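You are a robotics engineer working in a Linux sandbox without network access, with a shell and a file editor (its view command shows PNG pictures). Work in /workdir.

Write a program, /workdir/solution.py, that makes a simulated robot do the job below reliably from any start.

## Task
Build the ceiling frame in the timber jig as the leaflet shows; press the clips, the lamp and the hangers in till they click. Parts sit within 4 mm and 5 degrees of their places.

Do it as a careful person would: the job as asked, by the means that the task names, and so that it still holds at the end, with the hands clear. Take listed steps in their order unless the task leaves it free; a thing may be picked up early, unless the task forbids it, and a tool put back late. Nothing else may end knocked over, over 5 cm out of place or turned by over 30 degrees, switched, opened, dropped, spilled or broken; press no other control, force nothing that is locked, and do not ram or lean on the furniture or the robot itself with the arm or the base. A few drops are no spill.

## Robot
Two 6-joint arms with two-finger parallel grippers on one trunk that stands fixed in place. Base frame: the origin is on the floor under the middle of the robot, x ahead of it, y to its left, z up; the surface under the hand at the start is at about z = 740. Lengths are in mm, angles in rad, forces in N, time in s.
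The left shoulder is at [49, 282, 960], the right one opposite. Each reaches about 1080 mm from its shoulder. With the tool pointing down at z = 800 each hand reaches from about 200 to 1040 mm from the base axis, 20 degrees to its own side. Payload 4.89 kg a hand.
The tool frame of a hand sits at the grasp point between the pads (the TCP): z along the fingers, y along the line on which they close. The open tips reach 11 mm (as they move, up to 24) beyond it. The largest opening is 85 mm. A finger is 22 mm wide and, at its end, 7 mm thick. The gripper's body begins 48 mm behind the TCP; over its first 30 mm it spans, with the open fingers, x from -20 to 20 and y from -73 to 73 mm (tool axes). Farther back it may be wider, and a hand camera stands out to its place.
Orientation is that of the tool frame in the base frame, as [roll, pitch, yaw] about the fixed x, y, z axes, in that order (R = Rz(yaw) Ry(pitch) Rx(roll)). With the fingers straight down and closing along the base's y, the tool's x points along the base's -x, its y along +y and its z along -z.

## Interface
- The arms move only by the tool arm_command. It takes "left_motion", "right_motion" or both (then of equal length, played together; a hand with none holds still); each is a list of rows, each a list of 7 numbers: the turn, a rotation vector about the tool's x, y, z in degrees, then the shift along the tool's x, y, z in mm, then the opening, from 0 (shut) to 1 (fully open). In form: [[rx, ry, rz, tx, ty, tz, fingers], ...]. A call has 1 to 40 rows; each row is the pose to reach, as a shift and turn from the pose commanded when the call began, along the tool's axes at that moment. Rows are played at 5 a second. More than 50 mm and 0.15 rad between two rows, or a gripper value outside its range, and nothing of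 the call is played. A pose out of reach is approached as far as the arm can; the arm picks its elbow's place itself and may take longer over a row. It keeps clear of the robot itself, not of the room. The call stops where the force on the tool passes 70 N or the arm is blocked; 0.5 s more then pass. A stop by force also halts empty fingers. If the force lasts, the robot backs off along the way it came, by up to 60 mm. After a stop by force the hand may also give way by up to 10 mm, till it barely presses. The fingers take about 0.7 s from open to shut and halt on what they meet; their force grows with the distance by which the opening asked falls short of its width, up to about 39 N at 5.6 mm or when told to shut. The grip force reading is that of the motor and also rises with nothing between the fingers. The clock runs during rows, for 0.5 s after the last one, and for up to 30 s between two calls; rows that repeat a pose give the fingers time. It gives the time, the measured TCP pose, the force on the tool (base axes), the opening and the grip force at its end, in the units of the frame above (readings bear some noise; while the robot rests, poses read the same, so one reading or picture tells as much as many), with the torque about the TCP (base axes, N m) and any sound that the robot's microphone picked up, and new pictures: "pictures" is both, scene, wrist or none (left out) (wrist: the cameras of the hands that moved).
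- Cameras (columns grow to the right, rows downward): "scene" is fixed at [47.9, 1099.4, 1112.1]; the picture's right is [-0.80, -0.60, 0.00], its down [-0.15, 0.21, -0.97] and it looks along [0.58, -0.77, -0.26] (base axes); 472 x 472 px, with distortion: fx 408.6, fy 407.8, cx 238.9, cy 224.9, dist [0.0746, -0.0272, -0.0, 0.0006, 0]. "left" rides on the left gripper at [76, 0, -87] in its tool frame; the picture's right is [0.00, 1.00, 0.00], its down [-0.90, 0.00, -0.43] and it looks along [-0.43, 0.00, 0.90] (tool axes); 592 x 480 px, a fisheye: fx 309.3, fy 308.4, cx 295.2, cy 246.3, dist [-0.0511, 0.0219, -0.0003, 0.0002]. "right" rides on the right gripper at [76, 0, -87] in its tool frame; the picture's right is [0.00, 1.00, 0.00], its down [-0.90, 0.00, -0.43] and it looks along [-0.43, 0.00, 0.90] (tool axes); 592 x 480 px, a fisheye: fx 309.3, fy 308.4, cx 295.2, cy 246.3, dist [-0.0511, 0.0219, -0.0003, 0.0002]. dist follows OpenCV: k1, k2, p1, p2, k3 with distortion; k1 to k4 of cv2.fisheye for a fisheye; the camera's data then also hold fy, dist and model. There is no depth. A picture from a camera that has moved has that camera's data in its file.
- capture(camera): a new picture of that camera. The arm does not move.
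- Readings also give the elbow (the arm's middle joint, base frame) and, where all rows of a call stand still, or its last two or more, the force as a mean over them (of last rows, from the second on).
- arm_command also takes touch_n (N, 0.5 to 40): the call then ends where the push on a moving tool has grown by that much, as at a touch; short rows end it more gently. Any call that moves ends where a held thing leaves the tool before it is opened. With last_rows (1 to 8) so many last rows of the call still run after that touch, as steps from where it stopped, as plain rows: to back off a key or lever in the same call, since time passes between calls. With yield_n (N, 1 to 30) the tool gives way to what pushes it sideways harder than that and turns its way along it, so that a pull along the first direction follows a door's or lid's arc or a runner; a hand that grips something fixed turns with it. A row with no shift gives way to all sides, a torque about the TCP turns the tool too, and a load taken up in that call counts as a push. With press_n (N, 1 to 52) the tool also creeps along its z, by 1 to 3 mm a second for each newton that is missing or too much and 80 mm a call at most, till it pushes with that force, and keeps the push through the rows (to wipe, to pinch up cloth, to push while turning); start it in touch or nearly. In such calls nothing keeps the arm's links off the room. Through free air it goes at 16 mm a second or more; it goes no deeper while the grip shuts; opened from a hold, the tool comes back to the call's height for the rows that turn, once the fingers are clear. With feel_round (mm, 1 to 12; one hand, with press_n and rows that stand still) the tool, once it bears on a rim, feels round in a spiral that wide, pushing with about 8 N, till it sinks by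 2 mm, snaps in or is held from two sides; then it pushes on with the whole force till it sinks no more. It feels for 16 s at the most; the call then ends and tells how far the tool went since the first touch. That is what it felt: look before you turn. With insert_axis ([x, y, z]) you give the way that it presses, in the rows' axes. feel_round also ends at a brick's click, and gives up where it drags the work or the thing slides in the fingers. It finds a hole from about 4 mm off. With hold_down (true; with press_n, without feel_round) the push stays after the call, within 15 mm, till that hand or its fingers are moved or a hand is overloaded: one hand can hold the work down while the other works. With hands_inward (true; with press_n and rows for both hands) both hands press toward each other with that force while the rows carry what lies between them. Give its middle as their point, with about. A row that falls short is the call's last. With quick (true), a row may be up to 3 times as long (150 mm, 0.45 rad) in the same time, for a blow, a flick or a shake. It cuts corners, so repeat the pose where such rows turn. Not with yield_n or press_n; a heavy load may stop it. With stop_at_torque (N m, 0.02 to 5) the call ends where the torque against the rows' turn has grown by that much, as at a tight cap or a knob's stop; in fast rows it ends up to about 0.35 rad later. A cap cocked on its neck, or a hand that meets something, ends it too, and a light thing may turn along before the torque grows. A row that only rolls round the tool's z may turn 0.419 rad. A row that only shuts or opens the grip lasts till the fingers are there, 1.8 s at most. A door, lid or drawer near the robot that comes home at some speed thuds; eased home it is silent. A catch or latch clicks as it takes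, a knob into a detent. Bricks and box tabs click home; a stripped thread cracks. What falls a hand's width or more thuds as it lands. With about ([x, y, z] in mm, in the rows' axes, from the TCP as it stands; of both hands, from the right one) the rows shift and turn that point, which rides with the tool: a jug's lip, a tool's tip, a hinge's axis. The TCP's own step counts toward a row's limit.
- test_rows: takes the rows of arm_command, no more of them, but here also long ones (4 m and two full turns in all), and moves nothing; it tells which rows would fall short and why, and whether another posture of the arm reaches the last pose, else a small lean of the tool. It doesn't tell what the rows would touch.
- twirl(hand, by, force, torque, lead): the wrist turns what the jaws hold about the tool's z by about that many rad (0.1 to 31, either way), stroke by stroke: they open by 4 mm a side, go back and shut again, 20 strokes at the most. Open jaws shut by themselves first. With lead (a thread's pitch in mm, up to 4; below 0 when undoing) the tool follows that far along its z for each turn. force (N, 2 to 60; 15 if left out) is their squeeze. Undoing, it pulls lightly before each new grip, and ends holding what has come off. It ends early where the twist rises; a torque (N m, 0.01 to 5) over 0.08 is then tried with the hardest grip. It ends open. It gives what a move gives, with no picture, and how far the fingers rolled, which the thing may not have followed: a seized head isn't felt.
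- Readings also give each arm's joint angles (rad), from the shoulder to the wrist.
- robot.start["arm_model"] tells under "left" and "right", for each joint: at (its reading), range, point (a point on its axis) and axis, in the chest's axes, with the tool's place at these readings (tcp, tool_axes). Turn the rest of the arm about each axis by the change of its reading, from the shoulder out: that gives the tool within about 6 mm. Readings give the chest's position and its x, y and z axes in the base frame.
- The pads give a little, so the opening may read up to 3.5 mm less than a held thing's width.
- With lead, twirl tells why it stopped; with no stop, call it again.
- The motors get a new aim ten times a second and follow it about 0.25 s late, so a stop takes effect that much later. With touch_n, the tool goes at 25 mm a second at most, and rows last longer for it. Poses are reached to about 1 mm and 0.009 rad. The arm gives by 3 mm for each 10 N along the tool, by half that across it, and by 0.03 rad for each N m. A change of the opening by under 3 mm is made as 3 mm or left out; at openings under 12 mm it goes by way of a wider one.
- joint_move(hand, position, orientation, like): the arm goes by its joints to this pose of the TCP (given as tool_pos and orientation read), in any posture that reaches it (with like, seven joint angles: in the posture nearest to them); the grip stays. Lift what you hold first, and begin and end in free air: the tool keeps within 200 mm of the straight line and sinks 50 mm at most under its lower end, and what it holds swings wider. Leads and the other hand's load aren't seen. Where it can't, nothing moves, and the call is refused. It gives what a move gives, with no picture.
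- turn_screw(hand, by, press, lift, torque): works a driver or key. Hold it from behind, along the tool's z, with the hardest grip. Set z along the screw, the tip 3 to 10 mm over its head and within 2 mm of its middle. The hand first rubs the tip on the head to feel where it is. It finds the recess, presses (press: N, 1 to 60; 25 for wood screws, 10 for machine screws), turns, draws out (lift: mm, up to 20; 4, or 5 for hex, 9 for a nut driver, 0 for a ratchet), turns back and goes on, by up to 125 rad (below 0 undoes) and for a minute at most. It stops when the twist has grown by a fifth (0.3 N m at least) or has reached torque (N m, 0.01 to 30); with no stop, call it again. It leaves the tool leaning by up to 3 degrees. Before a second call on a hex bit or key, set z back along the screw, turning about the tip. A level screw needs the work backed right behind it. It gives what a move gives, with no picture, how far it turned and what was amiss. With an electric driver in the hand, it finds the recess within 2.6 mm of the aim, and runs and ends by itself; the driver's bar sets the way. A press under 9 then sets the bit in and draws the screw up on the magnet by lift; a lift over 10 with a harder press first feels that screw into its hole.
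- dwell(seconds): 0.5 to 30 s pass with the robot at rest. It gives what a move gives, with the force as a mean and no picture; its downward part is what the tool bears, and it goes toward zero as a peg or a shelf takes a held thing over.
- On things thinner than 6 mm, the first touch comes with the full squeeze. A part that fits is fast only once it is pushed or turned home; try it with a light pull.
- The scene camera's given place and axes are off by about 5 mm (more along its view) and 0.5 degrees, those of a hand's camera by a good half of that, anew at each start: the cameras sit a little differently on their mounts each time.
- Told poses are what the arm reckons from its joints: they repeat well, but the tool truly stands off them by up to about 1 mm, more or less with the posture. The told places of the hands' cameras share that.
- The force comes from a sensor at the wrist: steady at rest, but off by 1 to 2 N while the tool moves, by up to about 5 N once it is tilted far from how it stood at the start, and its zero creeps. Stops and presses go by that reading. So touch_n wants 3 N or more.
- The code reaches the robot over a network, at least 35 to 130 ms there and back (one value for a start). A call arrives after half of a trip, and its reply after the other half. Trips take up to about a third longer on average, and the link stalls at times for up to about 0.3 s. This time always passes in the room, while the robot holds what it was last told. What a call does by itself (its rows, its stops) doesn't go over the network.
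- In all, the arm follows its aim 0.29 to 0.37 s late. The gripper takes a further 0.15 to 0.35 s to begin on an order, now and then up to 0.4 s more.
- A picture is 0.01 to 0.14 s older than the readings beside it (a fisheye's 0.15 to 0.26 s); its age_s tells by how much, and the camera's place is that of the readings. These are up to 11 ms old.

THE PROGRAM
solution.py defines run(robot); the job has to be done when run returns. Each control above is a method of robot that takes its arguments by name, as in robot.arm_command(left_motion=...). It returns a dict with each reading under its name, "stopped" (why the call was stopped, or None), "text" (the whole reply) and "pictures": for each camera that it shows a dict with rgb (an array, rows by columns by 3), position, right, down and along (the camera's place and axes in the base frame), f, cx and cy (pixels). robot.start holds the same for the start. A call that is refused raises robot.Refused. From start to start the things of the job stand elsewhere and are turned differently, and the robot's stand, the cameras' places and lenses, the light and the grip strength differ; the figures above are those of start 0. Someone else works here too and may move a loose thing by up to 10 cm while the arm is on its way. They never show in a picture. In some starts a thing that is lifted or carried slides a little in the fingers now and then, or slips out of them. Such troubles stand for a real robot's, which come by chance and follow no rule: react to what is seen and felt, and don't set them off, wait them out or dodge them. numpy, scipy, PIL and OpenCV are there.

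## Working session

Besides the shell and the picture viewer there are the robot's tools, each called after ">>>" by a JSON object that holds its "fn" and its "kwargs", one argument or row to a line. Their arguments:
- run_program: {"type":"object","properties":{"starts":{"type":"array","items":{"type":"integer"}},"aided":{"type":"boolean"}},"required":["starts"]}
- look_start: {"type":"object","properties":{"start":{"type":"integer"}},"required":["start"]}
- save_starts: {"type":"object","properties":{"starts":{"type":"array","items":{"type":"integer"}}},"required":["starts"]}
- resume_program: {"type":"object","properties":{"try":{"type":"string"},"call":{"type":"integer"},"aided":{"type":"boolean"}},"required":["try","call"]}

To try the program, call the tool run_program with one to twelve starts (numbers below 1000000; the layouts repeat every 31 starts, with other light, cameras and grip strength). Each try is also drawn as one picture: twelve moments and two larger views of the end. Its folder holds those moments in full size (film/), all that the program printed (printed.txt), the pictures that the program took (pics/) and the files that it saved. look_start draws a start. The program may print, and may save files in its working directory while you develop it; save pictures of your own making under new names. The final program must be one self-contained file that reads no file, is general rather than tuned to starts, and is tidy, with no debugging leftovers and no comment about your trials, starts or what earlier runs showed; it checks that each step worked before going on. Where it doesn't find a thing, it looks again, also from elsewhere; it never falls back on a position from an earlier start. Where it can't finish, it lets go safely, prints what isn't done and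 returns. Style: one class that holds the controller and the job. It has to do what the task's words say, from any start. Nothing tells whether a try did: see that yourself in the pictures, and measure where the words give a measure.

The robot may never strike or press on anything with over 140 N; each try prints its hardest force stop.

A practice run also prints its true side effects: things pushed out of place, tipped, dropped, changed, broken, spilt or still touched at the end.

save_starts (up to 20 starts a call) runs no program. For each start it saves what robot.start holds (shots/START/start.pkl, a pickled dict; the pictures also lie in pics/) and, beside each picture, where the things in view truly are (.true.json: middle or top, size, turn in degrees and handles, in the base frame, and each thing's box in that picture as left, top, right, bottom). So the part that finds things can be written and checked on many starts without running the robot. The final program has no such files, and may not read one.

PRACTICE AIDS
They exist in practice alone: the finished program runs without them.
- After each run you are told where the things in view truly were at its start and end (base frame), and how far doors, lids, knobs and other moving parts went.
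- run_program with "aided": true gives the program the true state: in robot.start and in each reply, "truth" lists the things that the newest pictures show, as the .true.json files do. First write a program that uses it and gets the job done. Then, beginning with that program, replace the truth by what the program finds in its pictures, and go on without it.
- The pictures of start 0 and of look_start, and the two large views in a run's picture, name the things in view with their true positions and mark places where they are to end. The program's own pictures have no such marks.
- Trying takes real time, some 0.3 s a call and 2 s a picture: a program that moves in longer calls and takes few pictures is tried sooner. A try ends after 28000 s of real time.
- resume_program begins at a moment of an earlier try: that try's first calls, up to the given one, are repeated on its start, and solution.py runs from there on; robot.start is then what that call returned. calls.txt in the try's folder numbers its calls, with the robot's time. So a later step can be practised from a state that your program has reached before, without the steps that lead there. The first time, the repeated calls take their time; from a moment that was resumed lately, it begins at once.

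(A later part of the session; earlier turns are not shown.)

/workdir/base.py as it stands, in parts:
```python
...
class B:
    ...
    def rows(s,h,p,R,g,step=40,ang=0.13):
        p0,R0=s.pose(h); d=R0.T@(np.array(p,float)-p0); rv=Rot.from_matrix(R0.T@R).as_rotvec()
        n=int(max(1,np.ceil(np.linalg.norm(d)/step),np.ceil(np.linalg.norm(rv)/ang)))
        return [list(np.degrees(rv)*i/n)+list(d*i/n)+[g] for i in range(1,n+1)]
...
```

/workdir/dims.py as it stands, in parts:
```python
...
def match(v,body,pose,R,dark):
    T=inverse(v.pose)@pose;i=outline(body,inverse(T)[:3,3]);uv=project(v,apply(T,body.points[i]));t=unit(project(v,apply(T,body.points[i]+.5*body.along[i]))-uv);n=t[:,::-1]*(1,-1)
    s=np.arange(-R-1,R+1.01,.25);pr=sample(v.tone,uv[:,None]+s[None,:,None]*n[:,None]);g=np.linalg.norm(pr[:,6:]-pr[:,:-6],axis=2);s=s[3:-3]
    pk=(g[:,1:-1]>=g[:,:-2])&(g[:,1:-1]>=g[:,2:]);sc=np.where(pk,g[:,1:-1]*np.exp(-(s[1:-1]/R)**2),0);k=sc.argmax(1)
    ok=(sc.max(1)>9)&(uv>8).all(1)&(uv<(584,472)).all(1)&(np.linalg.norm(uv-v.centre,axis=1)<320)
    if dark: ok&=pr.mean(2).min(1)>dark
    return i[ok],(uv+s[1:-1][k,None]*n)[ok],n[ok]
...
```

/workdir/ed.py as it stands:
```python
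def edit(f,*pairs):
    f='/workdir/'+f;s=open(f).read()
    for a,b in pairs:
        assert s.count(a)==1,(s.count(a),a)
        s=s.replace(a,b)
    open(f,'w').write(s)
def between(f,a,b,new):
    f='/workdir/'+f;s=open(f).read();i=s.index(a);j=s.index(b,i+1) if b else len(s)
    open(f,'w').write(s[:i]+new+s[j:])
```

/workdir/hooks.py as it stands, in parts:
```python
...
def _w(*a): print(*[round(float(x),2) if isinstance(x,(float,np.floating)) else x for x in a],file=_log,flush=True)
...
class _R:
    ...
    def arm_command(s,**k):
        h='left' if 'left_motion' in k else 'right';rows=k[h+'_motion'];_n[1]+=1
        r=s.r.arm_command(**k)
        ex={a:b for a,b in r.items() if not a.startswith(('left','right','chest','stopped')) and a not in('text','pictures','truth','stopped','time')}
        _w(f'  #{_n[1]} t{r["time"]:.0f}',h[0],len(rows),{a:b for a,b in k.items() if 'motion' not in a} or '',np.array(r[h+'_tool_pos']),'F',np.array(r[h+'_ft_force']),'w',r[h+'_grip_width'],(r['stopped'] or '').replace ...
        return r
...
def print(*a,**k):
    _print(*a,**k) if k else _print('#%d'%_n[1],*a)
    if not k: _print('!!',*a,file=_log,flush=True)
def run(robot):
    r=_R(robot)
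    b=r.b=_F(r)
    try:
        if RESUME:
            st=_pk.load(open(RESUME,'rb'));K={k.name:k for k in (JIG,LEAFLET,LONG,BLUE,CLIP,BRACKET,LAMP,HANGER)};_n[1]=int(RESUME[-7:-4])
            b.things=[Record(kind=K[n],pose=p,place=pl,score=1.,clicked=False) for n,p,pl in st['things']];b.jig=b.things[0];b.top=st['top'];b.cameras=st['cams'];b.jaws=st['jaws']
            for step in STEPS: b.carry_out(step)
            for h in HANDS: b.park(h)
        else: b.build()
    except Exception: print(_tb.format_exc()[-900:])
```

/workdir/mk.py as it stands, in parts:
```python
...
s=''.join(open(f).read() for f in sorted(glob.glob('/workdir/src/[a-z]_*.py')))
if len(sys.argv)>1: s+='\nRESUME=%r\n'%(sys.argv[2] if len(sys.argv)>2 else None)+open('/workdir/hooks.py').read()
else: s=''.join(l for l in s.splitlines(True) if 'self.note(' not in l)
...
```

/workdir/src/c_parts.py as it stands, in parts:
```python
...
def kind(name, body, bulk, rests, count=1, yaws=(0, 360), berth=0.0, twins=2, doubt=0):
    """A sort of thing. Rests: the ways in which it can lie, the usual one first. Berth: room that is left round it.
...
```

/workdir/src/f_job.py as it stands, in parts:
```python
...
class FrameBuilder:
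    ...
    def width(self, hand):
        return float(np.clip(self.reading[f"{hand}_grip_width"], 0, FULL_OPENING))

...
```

```bash
cd /workdir; export OMP_NUM_THREADS=1 OPENBLAS_NUM_THREADS=1; cat mk.py; python - <<'EOF'
from ed import *
edit('hooks.py',("""        r=s.r.arm_command(**k)
""","""        b=s.b
        if DROP and b.held and b.held.hand==h and len(k)==1 and len(rows)>3:
            if not hasattr(b.held,'fuse'): b.held.fuse=_rng.integers(0,len(rows)+4) if _rng.uniform()<DROP.get(b.held.part.kind.name[:2],0) else 1e9
            if b.held.fuse<len(rows):
                i=int(b.held.fuse);rows=[list(x) for x in rows[:i+4]]
                for x in rows[i:]: x[6]=min((b.width(h)+9)/85,1)
                s.r.arm_command(**{h+'_motion':rows});_n[1]+=1;k={h+'_motion':[[0]*7]};rows=[0];_w('  DROPPED',b.held.part.kind.name,'row',i);b.held.grasp=Record(**{**vars(b.held.grasp),'width':200})
            else: b.held.fuse-=len(rows)
        r=s.r.arm_command(**k)
"""),
("def run(robot):\n","def run(robot):\n    global _rng;_rng=np.random.default_rng(int(sum(robot.start['left_tool_pos'])*10+robot.start['pictures']['left']['rgb'].sum())%99991)\n"))
s=open('mk.py').read()
print('RESUME' in s)
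EOF
```

```text
import glob,sys
s=''.join(open(f).read() for f in sorted(glob.glob('/workdir/src/[a-z]_*.py')))
if len(sys.argv)>1: s+='\nRESUME=%r\n'%(sys.argv[2] if len(sys.argv)>2 else None)+open('/workdir/hooks.py').read()
else: s=''.join(l for l in s.splitlines(True) if 'self.note(' not in l)
open('/workdir/solution.py','w').write(s)
True
```

```bash
cd /workdir; export OMP_NUM_THREADS=1 OPENBLAS_NUM_THREADS=1; sed -i "s|^if len(sys.argv)>1: s+='\\\\nRESUME=|import os\nif len(sys.argv)>1: s+='\\\\nDROP='+os.environ.get('DROP','None')+'\\\\nRESUME=|" mk.py; cat mk.py; DROP="dict(lo=.45,bl=.45,cr=.35,la=.6,sp=.5,ce=.35)" python mk.py dev; python -c "import solution" && rm -f log.txt
cat > dr.py <<'EOF'
import sys,glob,re
for d in sorted(sum([glob.glob(f'/workdir/runs/{a}*') for a in sys.argv[1:]],[])):
    print(d[14:]);n=0;out=None
    for l in open(d+'/log.txt'):
        l=re.sub(r'\s+',' ',l).strip().replace('[ ','[').replace(' ]',']')
        m=re.match(r'#(\d+)',l)
        if m: n=m[1]
        if l.startswith('DROPPED'): print('  #%s'%n,l[8:18],end=' ')
        elif l.startswith('relocated'): print('->',re.sub(r'\.\d?','',l[10:].split('[')[0]+'['+l.split('[')[1]),'['+l.split('[')[2].split(']')[0]+']',re.sub(r'\.0','',l.split('true')[1]))
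        elif l.startswith('!!') and 'slipped' not in l: print('  #%s'%n,l[:90].replace('; looking again',''),end=' ' if 'again' in l else '\n')
        elif l.startswith('survey') and int(n)>40: print('  survey')
        elif l.startswith('==') and 'None' in l: print('  #%s no plan'%n)
EOF
```

```text
import glob,sys
s=''.join(open(f).read() for f in sorted(glob.glob('/workdir/src/[a-z]_*.py')))
import os
if len(sys.argv)>1: s+='\nDROP='+os.environ.get('DROP','None')+'\nRESUME=%r\n'%(sys.argv[2] if len(sys.argv)>2 else None)+open('/workdir/hooks.py').read()
else: s=''.join(l for l in s.splitlines(True) if 'self.note(' not in l)
open('/workdir/solution.py','w').write(s)
```

>>> {"fn": "run_program", "kwargs": {
  "starts": [145,146,147,148,149,150],
  "aided": true
}}

```text
start 145: the program ran to its end; ended at 1021 s after 406 calls; force stops 0; side effects: none; picture: runs/024_start145/film.png
truly, at the start (base frame, mm): long channel middle [756.0, 267.0, 753.0], turned -7.0 degrees; blue-ended channel middle [696.0, 553.0, 753.0], turned 162.0 degrees; long channel middle [767.0, 373.0, 753.0], turned -6.0 degrees; blue-ended channel middle [660.0, -179.0, 753.0], turned 1.0 degrees; lamp bracket middle [1007.0, -331.0, 753.0], turned -161.0 degrees; cross clip middle [596.0, -276.0, 760.0], turned -97.0 degrees; cross clip middle [606.0, -365.0, 760.0], turned -88.0 degrees; ceiling hanger middle [903.0, 499.0, 756.0], turned -33.0 degrees; cross clip middle [706.0, -315.0, 760.0], turned -86.0 degrees; cross clip middle [684.0, -455.0, 760.0], turned -160.0 degrees; ceiling hanger middle [1022.0, -165.0, 756.0], turned -44.0 degrees; spot lamp middle [806.0, -282.0, 767.0], turned 54.0 degrees
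truly, at the end (base frame, mm): long channel middle [665.0, 50.0, 765.0], turned -90.0 degrees; blue-ended channel middle [734.0, 125.0, 792.0], turned 180.0 degrees; long channel middle [804.0, 49.0, 765.0], turned -90.0 degrees; blue-ended channel middle [734.0, -25.0, 792.0], turned 0.0 degrees; lamp bracket middle [735.0, 49.0, 783.0], turned -89.0 degrees; cross clip middle [804.0, 124.0, 788.0], turned -90.0 degrees; cross clip middle [804.0, -26.0, 788.0], turned -90.0 degrees; ceiling hanger middle [734.0, -25.0, 852.0], turned 180.0 degrees; cross clip middle [665.0, -25.0, 788.0], turned -90.0 degrees; cross clip middle [664.0, 125.0, 788.0], turned -90.0 degrees; ceiling hanger middle [734.0, 125.0, 852.0], turned 180.0 degrees; spot lamp middle [735.0, 49.0, 795.0], turned 162.0 degrees
#25 long channel: the fingers met something; looking again
#58 long channel: the part slipped out of the fingers; looking again
#75 long channel: the part slipped out of the fingers; looking again
#141 cross clip: the part slipped out of the fingers; looking again
#164 cross clip: the part slipped out of the fingers; looking again
#187 cross clip: the part slipped out of the fingers; looking again
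#210 cross clip: the part slipped out of the fingers; looking again
#236 cross clip: the part slipped out of the fingers; looking again
#322 spot lamp: the part is not where it was; looking again

start 146: the program ran to its end; ended at 2703 s after 952 calls; force stops 0; side effects: none; picture: runs/024_start146/film.png
truly, at the start (base frame, mm): long channel middle [824.0, 225.0, 753.0], turned 4.0 degrees; blue-ended channel middle [862.0, 532.0, 753.0], turned 0.0 degrees; long channel middle [770.0, 314.0, 753.0], turned 1.0 degrees; blue-ended channel middle [743.0, -209.0, 753.0], turned 1.0 degrees; lamp bracket middle [908.0, -321.0, 753.0], turned -25.0 degrees; cross clip middle [656.0, -487.0, 760.0], turned 53.0 degrees; cross clip middle [834.0, -426.0, 760.0], turned -1.0 degrees; ceiling hanger middle [1055.0, 343.0, 756.0], turned -6.0 degrees; cross clip middle [640.0, -324.0, 760.0], turned 32.0 degrees; cross clip middle [968.0, -474.0, 760.0], turned 27.0 degrees; ceiling hanger middle [1070.0, -249.0, 756.0], turned 179.0 degrees; spot lamp middle [748.0, -328.0, 767.0], turned 25.0 degrees
truly, at the end (base frame, mm): long channel middle [855.0, 0.0, 765.0], turned -90.0 degrees; blue-ended channel middle [785.0, 75.0, 792.0], turned 0.0 degrees; long channel middle [716.0, 0.0, 765.0], turned -90.0 degrees; blue-ended channel middle [785.0, -75.0, 792.0], turned 0.0 degrees; lamp bracket middle [785.0, 1.0, 783.0], turned -90.0 degrees; cross clip middle [716.0, 75.0, 788.0], turned 90.0 degrees; cross clip middle [716.0, -75.0, 788.0], turned -90.0 degrees; ceiling hanger middle [785.0, -75.0, 852.0], turned -180.0 degrees; cross clip middle [855.0, -75.0, 788.0], turned 90.0 degrees; cross clip middle [855.0, 75.0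, 788.0], turned 90.0 degrees; ceiling hanger middle [785.0, 75.0, 852.0], turned 180.0 degrees; spot lamp middle [785.0, 1.0, 795.0], turned 163.0 degrees
#30 long channel: the part slipped out of the fingers; looking again
#59 long channel: the part is not where it was; looking again
#109 blue-ended channel: the part slipped out of the fingers; looking again
#119 blue-ended channel: no room for the fingers; looking again
#129 blue-ended channel: no room for the fingers; looking again
#139 blue-ended channel: no room for the fingers; looking again
#257 spot lamp: the part is not where it was; looking again
#275 spot lamp: the part slipped out of the fingers; looking again
#293 spot lamp: the part slipped out of the fingers; looking again
#523 spot lamp: the part does not go home; looking again
#602 spot lamp: the part does not go home; looking again
#682 spot lamp: the part does not go home; looking again
#761 spot lamp: the part does not go home; looking again
#802 ceiling hanger: the part slipped out of the fingers; looking again
#859 ceiling hanger: the part slipped out of the fingers; looking again
#882 ceiling hanger: the part slipped out of the fingers; looking again

start 147: the program ran to its end; ended at 832 s after 305 calls; force stops 0; side effects: none; picture: runs/024_start147/film.png
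truly, at the start (base frame, mm): long channel middle [810.0, 364.0, 753.0], turned -1.0 degrees; blue-ended channel middle [745.0, 648.0, 753.0], turned -107.0 degrees; long channel middle [747.0, 464.0, 753.0], turned -180.0 degrees; blue-ended channel middle [825.0, -394.0, 753.0], turned -159.0 degrees; lamp bracket middle [937.0, -229.0, 753.0], turned -86.0 degrees; cross clip middle [692.0, -231.0, 760.0], turned -68.0 degrees; cross clip middle [643.0, -380.0, 760.0], turned 31.0 degrees; ceiling hanger middle [901.0, 676.0, 756.0], turned 137.0 degrees; cross clip middle [680.0, -73.0, 760.0], turned -83.0 degrees; cross clip middle [767.0, -116.0, 760.0], turned -104.0 degrees; ceiling hanger middle [880.0, -38.0, 756.0], turned -170.0 degrees; spot lamp middle [886.0, -131.0, 767.0], turned -77.0 degrees
truly, at the end (base frame, mm): 
#46 long channel: the part slipped out of the fingers; looking again
#81 blue-ended channel: the part slipped out of the fingers; looking again
#116 blue-ended channel: the part slipped out of the fingers; looking again
#168 cross clip: the part slipped out of the fingers; looking again
#179 cross clip: the part is not where it was; looking again
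#196 cross clip: the part slipped out of the fingers; looking again
#266 cross clip: the part is not where it was; looking again
#281 cross clip: no free way; looking again
#304 Stopped: a cross clip could not be seated. Not done: cross clip, cross clip, lamp bracket, spot lamp, ceiling hanger, ceiling hanger

start 148: the program ran to its end; ended at 881 s after 323 calls; force stops 0; side effects: none; picture: runs/024_start148/film.png
truly, at the start (base frame, mm): long channel middle [758.0, 359.0, 753.0], turned -2.0 degrees; blue-ended channel middle [742.0, 655.0, 753.0], turned -124.0 degrees; long channel middle [983.0, 588.0, 753.0], turned -68.0 degrees; blue-ended channel middle [703.0, -48.0, 753.0], turned -6.0 degrees; lamp bracket middle [840.0, -215.0, 753.0], turned -89.0 degrees; cross clip middle [667.0, -325.0, 760.0], turned 114.0 degrees; cross clip middle [645.0, -193.0, 760.0], turned 33.0 degrees; ceiling hanger middle [852.0, 474.0, 756.0], turned 77.0 degrees; cross clip middle [738.0, -179.0, 760.0], turned -86.0 degrees; cross clip middle [849.0, -329.0, 760.0], turned 95.0 degrees; ceiling hanger middle [1020.0, -139.0, 756.0], turned -177.0 degrees; spot lamp middle [896.0, -45.0, 767.0], turned 42.0 degrees
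truly, at the end (base frame, mm): long channel middle [715.0, 150.0, 765.0], turned 90.0 degrees; blue-ended channel middle [785.0, 225.0, 792.0], turned -180.0 degrees; long channel middle [855.0, 150.0, 765.0], turned -90.0 degrees; blue-ended channel middle [786.0, 75.0, 792.0], turned 0.0 degrees; lamp bracket middle [840.0, -215.0, 753.0], turned -89.0 degrees; cross clip middle [855.0, 225.0, 788.0], turned 90.0 degrees; cross clip middle [610.0, -36.0, 760.0], turned 45.0 degrees; ceiling hanger middle [852.0, 474.0, 756.0], turned 77.0 degrees; cross clip middle [715.0, 75.0, 788.0], turned -90.0 degrees; cross clip middle [715.0, 225.0, 788.0], turned 90.0 degrees; ceiling hanger middle [1020.0, -139.0, 756.0], turned -177.0 degrees; spot lamp middle [896.0, -45.0, 767.0], turned 42.0 degrees
#29 long channel: the part slipped out of the fingers; looking again
#47 long channel: the part slipped out of the fingers; looking again
#65 long channel: the part slipped out of the fingers; looking again
#145 blue-ended channel: the part slipped out of the fingers; looking again
#199 cross clip: the part slipped out of the fingers; looking again
#236 cross clip: the part slipped out of the fingers; looking again
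#304 cross clip: the part is not where it was; looking again
#322 Stopped: a cross clip could not be seated. Not done: cross clip, lamp bracket, spot lamp, ceiling hanger, ceiling hanger

start 149: the program ran to its end; ended at 726 s after 270 calls; force stops 0; side effects: none; picture: runs/024_start149/film.png
truly, at the start (base frame, mm): long channel middle [807.0, 356.0, 753.0], turned 15.0 degrees; blue-ended channel middle [850.0, 495.0, 753.0], turned -15.0 degrees; long channel middle [841.0, 624.0, 753.0], turned 3.0 degrees; blue-ended channel middle [780.0, -113.0, 753.0], turned -7.0 degrees; lamp bracket middle [1031.0, -312.0, 753.0], turned -117.0 degrees; cross clip middle [684.0, -253.0, 760.0], turned -175.0 degrees; cross clip middle [750.0, -419.0, 760.0], turned -157.0 degrees; ceiling hanger middle [974.0, 314.0, 756.0], turned -92.0 degrees; cross clip middle [814.0, -224.0, 760.0], turned 33.0 degrees; cross clip middle [806.0, -311.0, 760.0], turned -178.0 degrees; ceiling hanger middle [882.0, -395.0, 756.0], turned -73.0 degrees; spot lamp middle [976.0, -437.0, 767.0], turned -146.0 degrees
truly, at the end (base frame, mm): long channel middle [905.0, 101.0, 765.0], turned -90.0 degrees; blue-ended channel middle [835.0, 175.0, 792.0], turned 0.0 degrees; long channel middle [765.0, 100.0, 765.0], turned -90.0 degrees; blue-ended channel middle [834.0, 26.0, 792.0], turned 0.0 degrees; lamp bracket middle [1031.0, -312.0, 753.0], turned -117.0 degrees; cross clip middle [905.0, 26.0, 788.0], turned 90.0 degrees; cross clip middle [804.0, -223.0, 760.0], turned 99.0 degrees; ceiling hanger middle [974.0, 314.0, 756.0], turned -92.0 degrees; cross clip middle [765.0, 175.0, 788.0], turned 90.0 degrees; cross clip middle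 [765.0, 25.0, 788.0], turned -90.0 degrees; ceiling hanger middle [882.0, -395.0, 756.0], turned -73.0 degrees; spot lamp middle [976.0, -437.0, 767.0], turned -146.0 degrees
#30 long channel: the part slipped out of the fingers; looking again
#106 cross clip: the part is not where it was; looking again
#123 cross clip: the part slipped out of the fingers; looking again
#200 cross clip: the part slipped out of the fingers; looking again
#250 cross clip: the part is not where it was; looking again
#269 Stopped: a cross clip could not be seated. Not done: cross clip, lamp bracket, spot lamp, ceiling hanger, ceiling hanger

start 150: the program ran to its end; ended at 1029 s after 227 calls; force stops 0; side effects: none; picture: runs/024_start150/film.png
truly, at the start (base frame, mm): long channel middle [720.0, 372.0, 753.0], turned -1.0 degrees; blue-ended channel middle [689.0, 683.0, 753.0], turned 1.0 degrees; long channel middle [735.0, 501.0, 753.0], turned 159.0 degrees; blue-ended channel middle [663.0, -70.0, 753.0], turned -4.0 degrees; lamp bracket middle [804.0, -191.0, 753.0], turned -73.0 degrees; cross clip middle [587.0, -167.0, 760.0], turned -105.0 degrees; cross clip middle [591.0, -319.0, 760.0], turned 138.0 degrees; ceiling hanger middle [989.0, 542.0, 756.0], turned 47.0 degrees; cross clip middle [690.0, -199.0, 760.0], turned -81.0 degrees; cross clip middle [735.0, -361.0, 760.0], turned -119.0 degrees; ceiling hanger middle [969.0, -174.0, 756.0], turned 18.0 degrees; spot lamp middle [877.0, -329.0, 767.0], turned 91.0 degrees
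truly, at the end (base frame, mm): long channel middle [738.0, 231.0, 772.0], turned -88.0 degrees; blue-ended channel middle [689.0, 683.0, 753.0], turned 1.0 degrees; long channel middle [665.0, 149.0, 765.0], turned -90.0 degrees; blue-ended channel middle [663.0, -70.0, 753.0], turned -4.0 degrees; lamp bracket middle [804.0, -191.0, 753.0], turned -73.0 degrees; cross clip middle [587.0, -167.0, 760.0], turned -105.0 degrees; cross clip middle [591.0, -319.0, 760.0], turned 138.0 degrees; ceiling hanger middle [989.0, 542.0, 756.0], turned 47.0 degrees; cross clip middle [690.0, -199.0, 760.0], turned -81.0 degrees; cross clip middle [735.0, -361.0, 760.0], turned -119.0 degrees; ceiling hanger middle [969.0, -174.0, 756.0], turned 18.0 degrees; spot lamp middle [877.0, -329.0, 767.0], turned 91.0 degrees
#46 long channel: the part slipped out of the fingers; looking again
#56 long channel: no room for the fingers; looking again
#66 long channel: no room for the fingers; looking again
#76 long channel: no room for the fingers; looking again
#86 long channel: no room for the fingers; looking again
#96 long channel: no room for the fingers; looking again
#106 long channel: no room for the fingers; looking again
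#116 long channel: no room for the fingers; looking again
#168 long channel: no room for the fingers; looking again
#178 long channel: no room for the fingers; looking again
#188 long channel: no room for the fingers; looking again
#198 long channel: no room for the fingers; looking again
#208 long channel: no room for the fingers; looking again
#218 long channel: no room for the fingers; looking again
#226 Stopped: a long channel could not be seated. Not done: long channel, blue-ended channel, blue-ended channel, cross clip, cross clip, cross clip, cross clip, lamp bracket, spot lamp, ceiling hanger, ceiling hanger
```

```bash
cd /workdir; python dr.py 024 | cut -c1-170 | uniq
```

```text
024_start145
  #25 !! long channel: the fingers met something -> True [831 447 753]  [-0. 0. 1.]  [([831, 447, 753], 0)]
  #56 long chann -> True [828 342 753]  [-0. 0. 1.]  [([828, 342, 753], 0)]
  #73 long chann -> True [811 308 753]  [0. 0. 1.]  [([811, 308, 753], 0)]
  #139 cross clip -> True [665 -24 788]  [-0. 0. 1.]  [([665, -25, 790], 0)]
  #162 cross clip -> True [664 -24 789]  [0. 0. 1.]  [([665, -25, 790], 0)]
  #185 cross clip -> True [665 -24 789]  [-0. 0. 1.]  [([665, -25, 790], 0)]
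  #208 cross clip -> True [664 -24 789]  [-0. -0. 1.]  [([665, -25, 790], 0)]
  #234 cross clip -> True [664 -25 787]  [0. -0. 1.]  [([665, -25, 788], 0)]
  #322 !! spot lamp: the part is not where it was -> True [818 -290 766]  [-1. 0. 0.1]  [([819, -291, 767], 83)]
024_start146
  #28 long chann -> True [732 111 776]  [0.1 -0.1 1.]  [([733, 112, 777], 6)]
  #59 !! long channel: the part is not where it was -> True [800 291 753]  [-0. 0. 1.]  [([801, 291, 753], 0)]
  #107 blue-ended -> True [746 -196 753]  [-0. -0. 1.]  [([747, -196, 753], 0)]
  #119 !! blue-ended channel: no room for the fingers -> True [746 -196 753]  [0. -0. 1.]  [([747, -196, 753], 0)]
  #129 !! blue-ended channel: no room for the fingers -> True [746 -196 753]  [0. -0. 1.]  [([747, -196, 753], 0)]
  #139 !! blue-ended channel: no room for the fingers -> True [746 -196 753]  [0. -0. 1.]  [([747, -196, 753], 0)]
  #257 !! spot lamp: the part is not where it was -> True [754 -341 766]  [-1. 0. 0.1]  [([755, -342, 767], 83)]
  #273 spot lamp  -> True [785 -0 797]  [0. 0. 1.]  [([786, -1, 796], 0)]
  #291 spot lamp  -> False [785 -0 740]  [0. -0. 1.]  [([793, -3, 790], 10)]
-> False [777 -0 792]  [0. 0. 1.]  [([793, -3, 790], 10)]
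-> False [833 23 792]  [0. 0. 1.]  [([793, -3, 790], 10)]
-> False [825 -40 792]  [0. 0. 1.]  [([793, -3, 790], 10)]
  survey
  #357 no plan
-> False [777 -0 792]  [0. 0. 1.]  [([793, -3, 790], 10)]
-> False [833 23 792]  [0. 0. 1.]  [([793, -3, 790], 10)]
-> False [825 -40 792]  [0. 0. 1.]  [([793, -3, 790], 10)]
  survey
  #413 no plan
-> True [792 -2 791]  [0.1 -0.1 1.]  [([793, -3, 790], 10)]
  survey
  #523 !! spot lamp: the part does not go home -> True [769 -272 775]  [0. 0. 1.]  [([769, -272, 775], 0)]
  #602 !! spot lamp: the part does not go home -> True [619 210 775]  [0. 0. 1.]  [([619, 210, 775], 0)]
  #682 !! spot lamp: the part does not go home -> True [770 271 775]  [-0. 0. 1.]  [([770, 272, 775], 0)]
  #761 !! spot lamp: the part does not go home -> True [620 -209 775]  [0. 0. 1.]  [([620, -208, 775], 0)]
  #800 ceiling ha -> True [910 -193 756]  [-1. 0. -0.]  [([910, -193, 756], 90)]
  #857 ceiling ha -> True [784 -75 853]  [0. -0. 1.]  [([785, -75, 853], 0)]
  #880 ceiling ha -> False [786 -74 740]  [-0. -0. 1.]  [([785, -75, 853], 0)]
-> True [784 -75 855]  [-0. -0. 1.]  [([785, -75, 853], 0)]
  survey
024_start147
  #44 long chann -> True [744 382 767]  [-0.1 0. 1.]  [([744, 382, 768], 6)]
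  #79 blue-ended -> True [768 353 753]  [-0. -0. 1.]  [([768, 354, 753], 0)]
  #114 blue-ended -> True [785 241 800]  [-0. 0.3 1.]  [([785, 241, 801], 18)]
  #166 cross clip -> True [651 -93 759]  [0. -0. -1.]  [([652, -92, 760], 180)]
  #179 !! cross clip: the part is not where it was -> True [635 -278 759]  [0. -0. 1.]  [([635, -277, 760], 0), ([643, -380, 760], 0)]
  #194 cross clip -> True [663 -206 759]  [0. -0. -1.]  [([634, -285, 760], 0), ([662, -207, 760], 180), ([652, -91, 760], 180)]
  #224 no plan
-> True [714 -83 759]  [-0. 0. -1.]  []
  #234 no plan
-> True [714 -83 759]  [0. -0. -1.]  []
  #245 no plan
  survey
  #266 !! cross clip: the part is not where it was -> True [714 -83 759]  [0. -0. -1.]  []
  #281 !! cross clip: no free way -> True [653 -175 759]  [-0. -0. -1.]  []
  #293 no plan
-> True [714 -83 759]  [-0. -0. -1.]  []
  #304 no plan
  #304 !! Stopped: a cross clip could not be seated. Not done: cross clip, cross clip, lamp brack
024_start148
-> True [743 297 788]  [-0.3 0. 1.]  [([744, 297, 788], 14)]
  #45 long chann -> True [752 242 775]  [0.1 0.1 1.]  [([753, 242, 776], 5)]
  #63 long chann -> True [735 206 791]  [-0.2 -0. 1.]  [([735, 206, 792], 11)]
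  #143 blue-ended -> True [704 -48 753]  [0. 0. 1.]  [([705, -48, 753], 0)]
  #197 cross clip -> True [609 -36 759]  [-0. -0. -1.]  [([610, -36, 760], 180)]
-> True [673 -195 759]  [0. -0. 1.]  [([673, -196, 760], 0)]
  #264 no plan
-> True [609 -36 759]  [-0. -0. -1.]  [([610, -36, 760], 180)]
  #274 no plan
-> True [608 -36 759]  [-0. -0. -1.]  [([610, -36, 760], 180)]
  #284 no plan
  survey
  #304 !! cross clip: the part is not where it was -> True [609 -36 759]  [-0. 0. -1.]  [([610, -36, 760], 180)]
  #312 no plan
-> True [608 -36 759]  [-0. -0. -1.]  [([610, -36, 760], 180)]
  #322 no plan
  #322 !! Stopped: a cross clip could not be seated. Not done: cross clip, lamp bracket, spot lam
024_start149
  #28 long chann -> True [821 503 780]  [-0. -0. 1.]  [([822, 503, 780], 0)]
  #106 !! cross clip: the part is not where it was -> True [867 -229 759]  [0. -0. 1.]  [([867, -229, 760], 0), ([806, -311, 760], 0)]
  #121 cross clip -> True [736 -203 767]  [-0. 1. 0.]  [([680, -254, 760], 0), ([736, -203, 767], 90)]
  #198 cross clip -> True [803 -222 759]  [0. -0. -1.]  [([804, -223, 760], 180)]
  #208 no plan
-> True [803 -222 759]  [0. -0. -1.]  [([804, -223, 760], 180)]
  #219 no plan
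-> True [803 -222 759]  [0. -0. -1.]  [([804, -223, 760], 180)]
  #229 no plan
  survey
  #250 !! cross clip: the part is not where it was -> True [803 -222 759]  [-0. 0. -1.]  [([804, -223, 760], 180)]
  #258 no plan
-> True [803 -222 759]  [0. -0. -1.]  [([804, -223, 760], 180)]
  #269 no plan
  #269 !! Stopped: a cross clip could not be seated. Not done: cross clip, lamp bracket, spot lam
024_start150
  #44 long chann -> True [739 230 771]  [0. 0.2 1.]  [([738, 231, 772], 14), ([665, 149, 765], 0)]
  #56 !! long channel: no room for the fingers -> True [738 230 771]  [-0. -0.2 1.]  [([738, 231, 772], 14), ([665, 149, 765], 0)]
  #66 !! long channel: no room for the fingers -> True [738 230 771]  [-0. -0.2 1.]  [([738, 231, 772], 14), ([665, 149, 765], 0)]
  #76 !! long channel: no room for the fingers -> True [738 230 771]  [0. -0.2 1.]  [([738, 231, 772], 14), ([665, 149, 765], 0)]
  #86 !! long channel: no room for the fingers -> True [739 230 771]  [0. 0.2 1.]  [([738, 231, 772], 14), ([665, 149, 765], 0)]
  #96 !! long channel: no room for the fingers -> True [739 230 771]  [-0. 0.2 1.]  [([738, 231, 772], 14), ([665, 149, 765], 0)]
  #106 !! long channel: no room for the fingers -> True [739 230 771]  [0. -0.2 1.]  [([738, 231, 772], 14), ([665, 149, 765], 0)]
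  #116 !! long channel: no room for the fingers -> True [739 230 771]  [0. 0.2 1.]  [([738, 231, 772], 14), ([665, 149, 765], 0)]
  #124 no plan
-> True [739 230 772]  [-0. 0.2 1.]  [([738, 231, 772], 14), ([665, 149, 765], 0)]
  survey
  #168 !! long channel: no room for the fingers -> True [738 230 771]  [0. 0.2 1.]  [([738, 231, 772], 14), ([665, 149, 765], 0)]
  #178 !! long channel: no room for the fingers -> True [738 230 771]  [-0. -0.2 1.]  [([738, 231, 772], 14), ([665, 149, 765], 0)]
  #188 !! long channel: no room for the fingers -> True [738 230 771]  [-0. -0.2 1.]  [([738, 231, 772], 14), ([665, 149, 765], 0)]
  #198 !! long channel: no room for the fingers -> True [738 230 771]  [-0. -0.2 1.]  [([738, 231, 772], 14), ([665, 149, 765], 0)]
  #208 !! long channel: no room for the fingers -> True [738 230 771]  [0. 0.2 1.]  [([738, 231, 772], 14), ([665, 149, 765], 0)]
  #218 !! long channel: no room for the fingers -> True [738 230 771]  [0. -0.2 1.]  [([738, 231, 772], 14), ([665, 149, 765], 0)]
  #226 !! Stopped: a long channel could not be seated. Not done: long channel, blue-ended channel
```

```bash
cd /workdir; sed -n '100,130p;395,646p' src/d_vision.py
```

```text
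def misfit(sort, pose, other):
    """Distance and angle between two poses of a thing, taken at its middle and with its symmetry in mind."""
    middle = shift(*sort.middle)
    return min((apart(pose @ middle, other @ twin @ middle) for twin in sort.twins), key=sum)


def rests_on_table(thing):
    return any(np.allclose(thing.pose[2], rest[2], atol=0.01) for rest in thing.kind.rests)


def outline(body, point):
    """The edge samples of a shape that show from a point in its frame, the way across them and the colours beside."""
    facing = [np.einsum("ij,ij->i", side, point - body.points) > 0 for side in body.sides]
    sharp = np.einsum("ij,ij->i", *body.sides) < 0.85
    broadside = np.linalg.norm(np.cross(unit(body.points - point), body.along), axis=1)
    spaced = np.arange(len(broadside)) * 0.618 % 1 < 1.2 * broadside
    index = np.flatnonzero(((facing[0] != facing[1]) | (facing[0] & sharp)) & spaced)
    sight = body.points[index] - point
    distance = np.linalg.norm(sight, axis=1)
    across = unit(np.cross(sight, body.along[index]))
    depth, face = np.array([cast(body, point, unit(sight + side * across)) for side in (-0.2, 0.2)]).transpose(1, 0, 2)
    face = face.astype(int)
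    colours = np.where(np.isinf(depth), "unseen", body.colours[face])
    flush = (body.planes[face[0], :3] * body.planes[face[1], :3]).sum(axis=1) > 0.85
    seam = (depth.max(axis=0) < distance + 2.5) & (colours[0] == colours[1]) & flush
    shown = (depth.max(axis=0) > distance - 0.6) & ~seam
    shades = (colours[..., None] == np.array(SHADES)).argmax(axis=2).T
    return index[shown], across[shown], shades[shown]


        total *= 255 / (total[..., -1:] + 1e-3)
        return np.ascontiguousarray(total.transpose(2, 0, 1), np.uint8)
    return Record(ground=ground, layer=layer)


def stencil(sort, rest):
    """Weighted probes (x, y, level, colour, weight) for the look of a thing from above and for the ground around it."""
    corners = apply(rest, sort.body.corners)
    pitch = max(3.0, sort.radius / 18)
    axes = [np.arange(-a, a + 0.1, pitch) for a in np.abs(corners[:, :2]).max(axis=0) + max(13, 2.5 * pitch)]
    spots = np.stack(np.meshgrid(*axes), axis=2).reshape(-1, 2)
    depth, face = cast(sort.body, apply(inverse(rest), np.c_[spots, np.full(len(spots), TABLE + 400)]),
                       np.tile(-rest[2, :3], (len(spots), 1)))
    colours = np.where(np.isinf(depth), "", sort.body.colours[face])
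    levels = np.round(np.clip(400 - depth, 0, None) / (2 * CELL))
    probes = []
    usable = (levels < 16) & (colours != "unseen")
    groups = [(colour, colours == colour, (1.0, -0.8)) for colour in COLOURS if colour in colours]
    for colour, patch, weights in groups + [("table", np.isfinite(depth), (-0.4, 0.4))]:
        gap = cKDTree(spots[patch]).query(spots)[0]
        for chosen, weight in zip((patch, (gap > 3) & (gap < max(13, 2.5 * pitch))), weights):
            index = np.random.default_rng(0).permutation(np.flatnonzero(chosen & usable))[:60]
            probes += [(*spots[i], levels[i], SHADES.index(colour), weight * patch.sum() ** 0.3 / len(index))
                       for i in index]
    probes = np.array(probes)
    return probes / np.r_[1, 1, 1, 1, probes[:, 4].clip(0).sum()]


def within(thing, points, margin):
    """Which points lie within the bounds of a thing."""
    local, corners = apply(inverse(thing.pose), points), thing.kind.body.corners
    return ((local > corners.min(axis=0) - margin) & (local < corners.max(axis=0) + margin)).all(axis=-1)


def candidates(sort, rest, plan, top, known, count):
    """The likeliest poses of a thing that lies this way, apart from the known things."""
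    probes, margin = stencil(sort, rest), int(1.3 * sort.radius / CELL) + 8
    rows, columns = plan.ground.shape[:2]
    planes = {(level, shade): np.pad(plan.layer(level)[int(shade)], margin)
              for level, shade in set(map(tuple, probes[:, 2:4]))}
    yaws = sort.yaws
    scores = np.zeros((len(yaws), rows, columns), np.float16)
    for k, yaw in enumerate(yaws):
        cells = np.round(probes[:, :2] @ turn("z", yaw)[:2, :2].T / CELL).astype(int) + margin
        score = np.zeros((rows, columns), np.float32)
        for (i, j), (level, shade, weight) in zip(cells, probes[:, 2:]):
            score += np.float32(weight / 255) * planes[level, shade][i:i + rows, j:j + columns]
        scores[k] = score
    best, poses = scores.max(axis=0) * (beyond(top, plan.ground) < 0), []
    ground = np.dstack([plan.ground, np.full(best.shape, TABLE + 10)])
    for thing in known:
        best[within(thing, ground, 0)] = 0
    for _ in range(count):
        i, j = np.unravel_index(best.argmax(), best.shape)
        first = scores[:, i, j].argmax()
        second = np.where(np.abs(np.sin(np.radians(yaws - yaws[first]))) > 0.7, scores[:, i, j], 0).argmax()
        here = [(float(scores[k, i, j]), shift(*plan.ground[i, j]) @ turn("z", yaws[k]) @ rest)
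                for k in (first, second)]
        poses += [guess for guess in here if best[i, j] > 0.15 and guess[0] > 0.75 * best[i, j]]
        best[np.linalg.norm(plan.ground - plan.ground[i, j], axis=2) < 45] = 0
        best[within(Record(kind=sort, pose=here[0][1]), ground, 0)] = 0
    return poses


def table_top(plan):
    """The outline of the table: the hull of the largest brown patch."""
    brown = ndimage.binary_opening(shares(plan.layer(0)[SHADES.index("table")]) > 0.6, iterations=3)
    labels = ndimage.label(ndimage.binary_dilation(brown, iterations=8))[0] * brown
    patch = plan.ground[labels == np.bincount(labels[brown]).argmax()]
    return ConvexHull(cv2.boxPoints(cv2.minAreaRect(np.float32(patch)))).equations


def beyond(top, points):
    """How far points lie outside the table's outline."""
    return (np.asarray(points)[..., :2] @ top[:, :2].T + top[:, 2]).max(axis=-1)


def overlaps(thing, other):
    """Whether much of a thing lies within the bounds of another."""
    return within(other, apply(thing.pose, thing.kind.body.points), 3).mean() > 0.3


def centre_leaflet(leaflet, views):
    """Slide the leaflet along its length to where paper fills the foot of its face; its print misleads a fit."""
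    along, height = np.meshgrid(np.arange(-520, 521, CELL), np.arange(CELL, 100, CELL))
    points = apply(leaflet.pose, np.dstack([along, 0.464 * height - 96, height]))
    paper = total = 0
    for view in views:
        local = apply(inverse(eye(view)), points)
        pixels = project(view, local)
        weights = sample(view.free, pixels) * (400 / np.linalg.norm(local, axis=2)) ** 2
        paper += (weights * sample(view.shades, pixels)[..., SHADES.index("paper")]).sum(axis=0)
        total += weights.sum(axis=0)
    length = np.ptp(LEAFLET.body.corners[:, 0])
    filled = ndimage.uniform_filter1d(paper / (total + 1e-3), round(length / CELL), mode="constant")
    leaflet.pose = leaflet.pose @ shift(along[0, filled.argmax()])


def find(sort, count, rests, plan, top, views, known, least=0.5):
    """Up to so many things of a sort that lie on the table, are not known yet and meet the least share of edges."""
    guesses = [guess for rest in rests for guess in candidates(sort, rest, plan, top, known, count + 1)]
    fitted, least = [], 0.35 if sort is LEAFLET else least
    for likeness, pose in sorted(guesses, key=lambda guess: -guess[0])[:2 * (count + len(rests))]:
        thing = loose_thing(sort, pose)
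        if not any(overlaps(thing, other) for other in known):
            for _ in range(2 if sort is LEAFLET else 0):
                centre_leaflet(thing, views)
                fit([thing], best_views(thing, views, 4), known, level_spread(sort, 14))
            starts = [(x, 0, 0, 0, 0, 0) for x in range(-sort.doubt, sort.doubt + 1, 22)]
            seen = max(fits_from(thing, starts, best_views(thing, views, 4), known, level_spread(sort, 12)), key=merit)
            thing.pose, thing.score = seen.pose, merit(seen) ** 0.7 * likeness ** 0.3
            if seen.edges > least and thing.score > 0.76 * least and beyond(top, centre(thing)) < 0:
                fitted.append(thing)
    found = []
    for thing in sorted(fitted, key=lambda thing: -thing.score):
        if not any(overlaps(thing, other) for other in known + found):
            found.append(thing)
    return found[:count]


# ---------------------------------------------------------------- finding a part that lies askew or on top of others

GRAIN = 4  # pixels between sight lines


def sight_lines(view):
    """The directions of a grid of pixels, in the base frame."""
    pixels = np.dstack(np.indices(view.free.shape)[::-1])[::GRAIN, ::GRAIN]
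    offsets, angles = (pixels - view.centre) / view.focal, np.linspace(0, 1.5, 60)
    radii = angles * np.polyval(np.r_[view.dist[::-1], 1], angles ** 2)
    angle = np.interp(np.linalg.norm(offsets, axis=2), radii, angles)
    return np.dstack([unit(offsets) * np.sin(angle)[..., None], np.cos(angle)]) @ eye(view)[:3, :3].T


def surprises(view, known, top):
    """Sight lines, how far they run among the known things, and what speaks for something new of each colour."""
    origin, rays = eye(view)[:3, 3], sight_lines(view)
    depth = (origin[2] - TABLE) / np.maximum(-rays[..., 2], 0.01)
    due = np.where(beyond(top, origin + rays * depth[..., None]) < -8, "table", "unseen").astype(object)
    for thing in known:
        near = np.linalg.norm(np.cross(rays, centre(thing) - origin), axis=2) < thing.kind.radius
        reach, face = cast(thing.kind.body, apply(inverse(thing.pose), origin), rays[near] @ thing.pose[:3, :3])
        colours = "unseen" if thing.kind is LEAFLET else thing.kind.body.colours[face]
        due[near] = np.where(reach < depth[near], colours, due[near])
        depth[near] = np.minimum(reach, depth[near])
    shades, free = shares(view.shades[::GRAIN, ::GRAIN]), shares(view.free[::GRAIN, ::GRAIN, None])
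    shades[..., -1] = shades[..., [SHADES.index("steel"), SHADES.index("black")]].max(axis=2)
    nearby = ndimage.maximum_filter(due[..., None] == np.array(SHADES), (3, 3, 1))
    nearby[..., [SHADES.index("table"), SHADES.index("wood")]] = True
    explained = np.maximum((shades * nearby).max(axis=2), 0.8 * nearby[..., -1])[..., None]
    gain = (shades * (1 - explained) - (1 - shades) * (0.3 + 0.7 * explained)) * free
    return Record(view=view, origin=origin, rays=rays, depth=depth, gain=np.float32(gain))


def hot_spots(sort, clues, spot, reach, count):
    """Points within reach of a spot on which all views agree that something new of the sort's colours is there."""
    grid = np.stack(np.mgrid[-reach:reach + 1:8, -reach:reach + 1:8, 4:125:8], axis=3) + (*spot[:2], TABLE)
    own = [SHADES.index(colour) for colour in set(sort.body.colours)]
    heat = 1.0
    for clue in clues:
        pixels = project(clue.view, apply(inverse(eye(clue.view)), grid)).reshape(len(grid), -1, 2)
        hidden = 1 - sample(clue.view.free, pixels)
        heat = heat * (sample(clue.gain[..., own].max(axis=2).clip(0), pixels / GRAIN) + 0.3 * hidden + 0.02)
    heat, spots = ndimage.gaussian_filter(heat.reshape(grid.shape[:3]), min(sort.radius, 60) / 24), []
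    for _ in range(count):
        spots.append(grid.reshape(-1, 3)[heat.argmax()])
        heat[np.linalg.norm(grid - spots[-1], axis=3) < 60] = 0
    return spots


def relief(known, spot):
    """A function that tells by how much points sink into the known things near a spot, or float above them."""
    low = spot[:2] - 360
    origins = np.stack(np.mgrid[0:720:2, 0:720:2, 400:401], axis=3).reshape(-1, 3) + (*low, TABLE)
    heights = np.full(len(origins), TABLE)
    for thing in known:
        local, corners = apply(inverse(thing.pose), origins), apply(thing.pose, thing.kind.body.corners)
        near = ((origins > corners.min(axis=0)) & (origins < corners.max(axis=0)))[:, :2].all(axis=1)
        depth = cast(thing.kind.body, local[near], -thing.pose[2:3, :3])[0]
        heights[near] = np.maximum(heights[near], TABLE + 400 - depth)
    heights = heights.reshape(360, 360)
    lowest, highest = ndimage.minimum_filter(heights, 3), ndimage.maximum_filter(heights, 3)

    def gap(points):
        i, j = np.clip((points[:, :2] - low) / 2 + 0.5, 0, 359).astype(int).T
        return min((points[:, 2] - lowest[i, j]).min(), 0) + max((points[:, 2] - highest[i, j]).min(), 0)
    return gap


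def colour_score(sort, pose, lines, gap):
    """How much of what is new on these sight lines a part explains at a pose, less a fine if nothing bears it there."""
    origins, rays = apply(inverse(pose), lines.origins), lines.rays @ pose[:3, :3]
    near = np.flatnonzero(np.isfinite(cast(sort.bulk, origins, rays)[0]))
    reach, face = cast(sort.body, origins[near], rays[near])
    gain = lines.gain[near, (sort.body.colours[face, None] == np.array(SHADES)).argmax(axis=1)]
    mirroring = (sort.body.colours[face] == "steel") & (sort.body.planes[face, :3] @ pose[2, :3] < 0.4)
    fine = max(abs(gap(apply(pose, sort.body.points))) - 3, 0) / 40
    return np.where(mirroring & (gain < 0), 0.25 * gain, gain) @ (reach < lines.depth[near] + 2) - fine * len(near)


def colour_poses(part, clues, spot, gap):
    """The poses about a spot that explain the colours best, from random guesses that climb uphill."""
    sort, chance = part.kind, np.random.default_rng(0)
    rows = np.vstack([np.dstack([np.broadcast_to(clue.origin, clue.rays.shape), clue.rays, clue.depth, clue.gain])
                      [np.linalg.norm(np.cross(clue.rays, spot - clue.origin), axis=2) < 1.5 * sort.radius]
                      for clue in clues])
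    chosen = rows[chance.permutation(len(rows))[:int(30 * sort.radius)]]
    lines = Record(origins=chosen[:, :3], rays=chosen[:, 3:6], depth=chosen[:, 6],
                   gain=chosen[:, 7:] * len(rows) / max(len(chosen), 1))
    wide = np.r_[np.ptp(sort.body.corners, axis=0) / 9, 12, [min(700 / sort.radius, 12)] * 2]

    def near(pose, scale):
        return pose @ shift(*sort.middle) @ nudge(chance.normal(size=6) * wide * scale) @ shift(*-sort.middle)

    def score(pose):
        return colour_score(sort, pose, lines, gap)
    tumbled = [nudge((0, 0, 0, *vector)) for vector in Rotation.random(1000, 0).as_rotvec(degrees=True)]
    level = [turn("z", yaw) @ rest for rest in sort.rests[:1] * 6 + [part.pose] * 4 for yaw in range(0, 360, 4)]
    results = []
    for turns in (tumbled, level):
        guesses = [near(shift(*spot - apply(pose, sort.middle)) @ pose, 0.7) for pose in turns]
        guesses = [shift(z=-gap(apply(pose, sort.body.points))) @ pose for pose in guesses]
        for pose in sorted(guesses, key=score)[-12:]:
            for scale in (1, 1, 0.7, 0.7, 0.5, 0.5, 0.3, 0.3, 0.2, 0.15):
                pose = max([pose] + [near(pose, scale) for _ in range(14)], key=score)
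            results.append(Record(pose=pose, worth=score(pose), score=score))
    return results


def find_askew(part, views, known, top):
    """The agreement and pose of a part that may lie in any way near its last place, or None."""
    sort, chance = part.kind, np.random.default_rng(0)
    clues, gap = [surprises(view, known, top) for view in views], relief(known, centre(part))
    guesses = [guess for spot in hot_spots(sort, clues, centre(part), 200, 2)
               for guess in colour_poses(part, clues, spot, gap)]
    best = max(guesses, key=lambda guess: guess.worth)
    if best.worth < 15:
        return None

    def rank(seen):
        return (seen.edges - 0.3) * np.sqrt(seen.count * seen.colours * max(best.score(seen.pose), 0))
    results = []
    for guess in guesses:
        if guess.score is best.score and guess.worth > 0.6 * best.worth:
            results += fits_from(Record(kind=sort, pose=guess.pose), [np.zeros(6)], views, known, (7, 6, 6, 9, 6, 6))
    for seen in sorted(results, key=rank)[-3:]:
        for _ in range(2):
            starts = chance.normal(size=(5, 6)) * (4, 3, 3, 7, *[min(300 / sort.radius, 6)] * 2)
            trials = fits_from(Record(kind=sort, pose=seen.pose), starts, views, known, (5, 4, 4, 6, 4, 4))
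            seen = max([seen] + trials, key=rank)
        results.append(seen)
    return max(results, key=rank)
```

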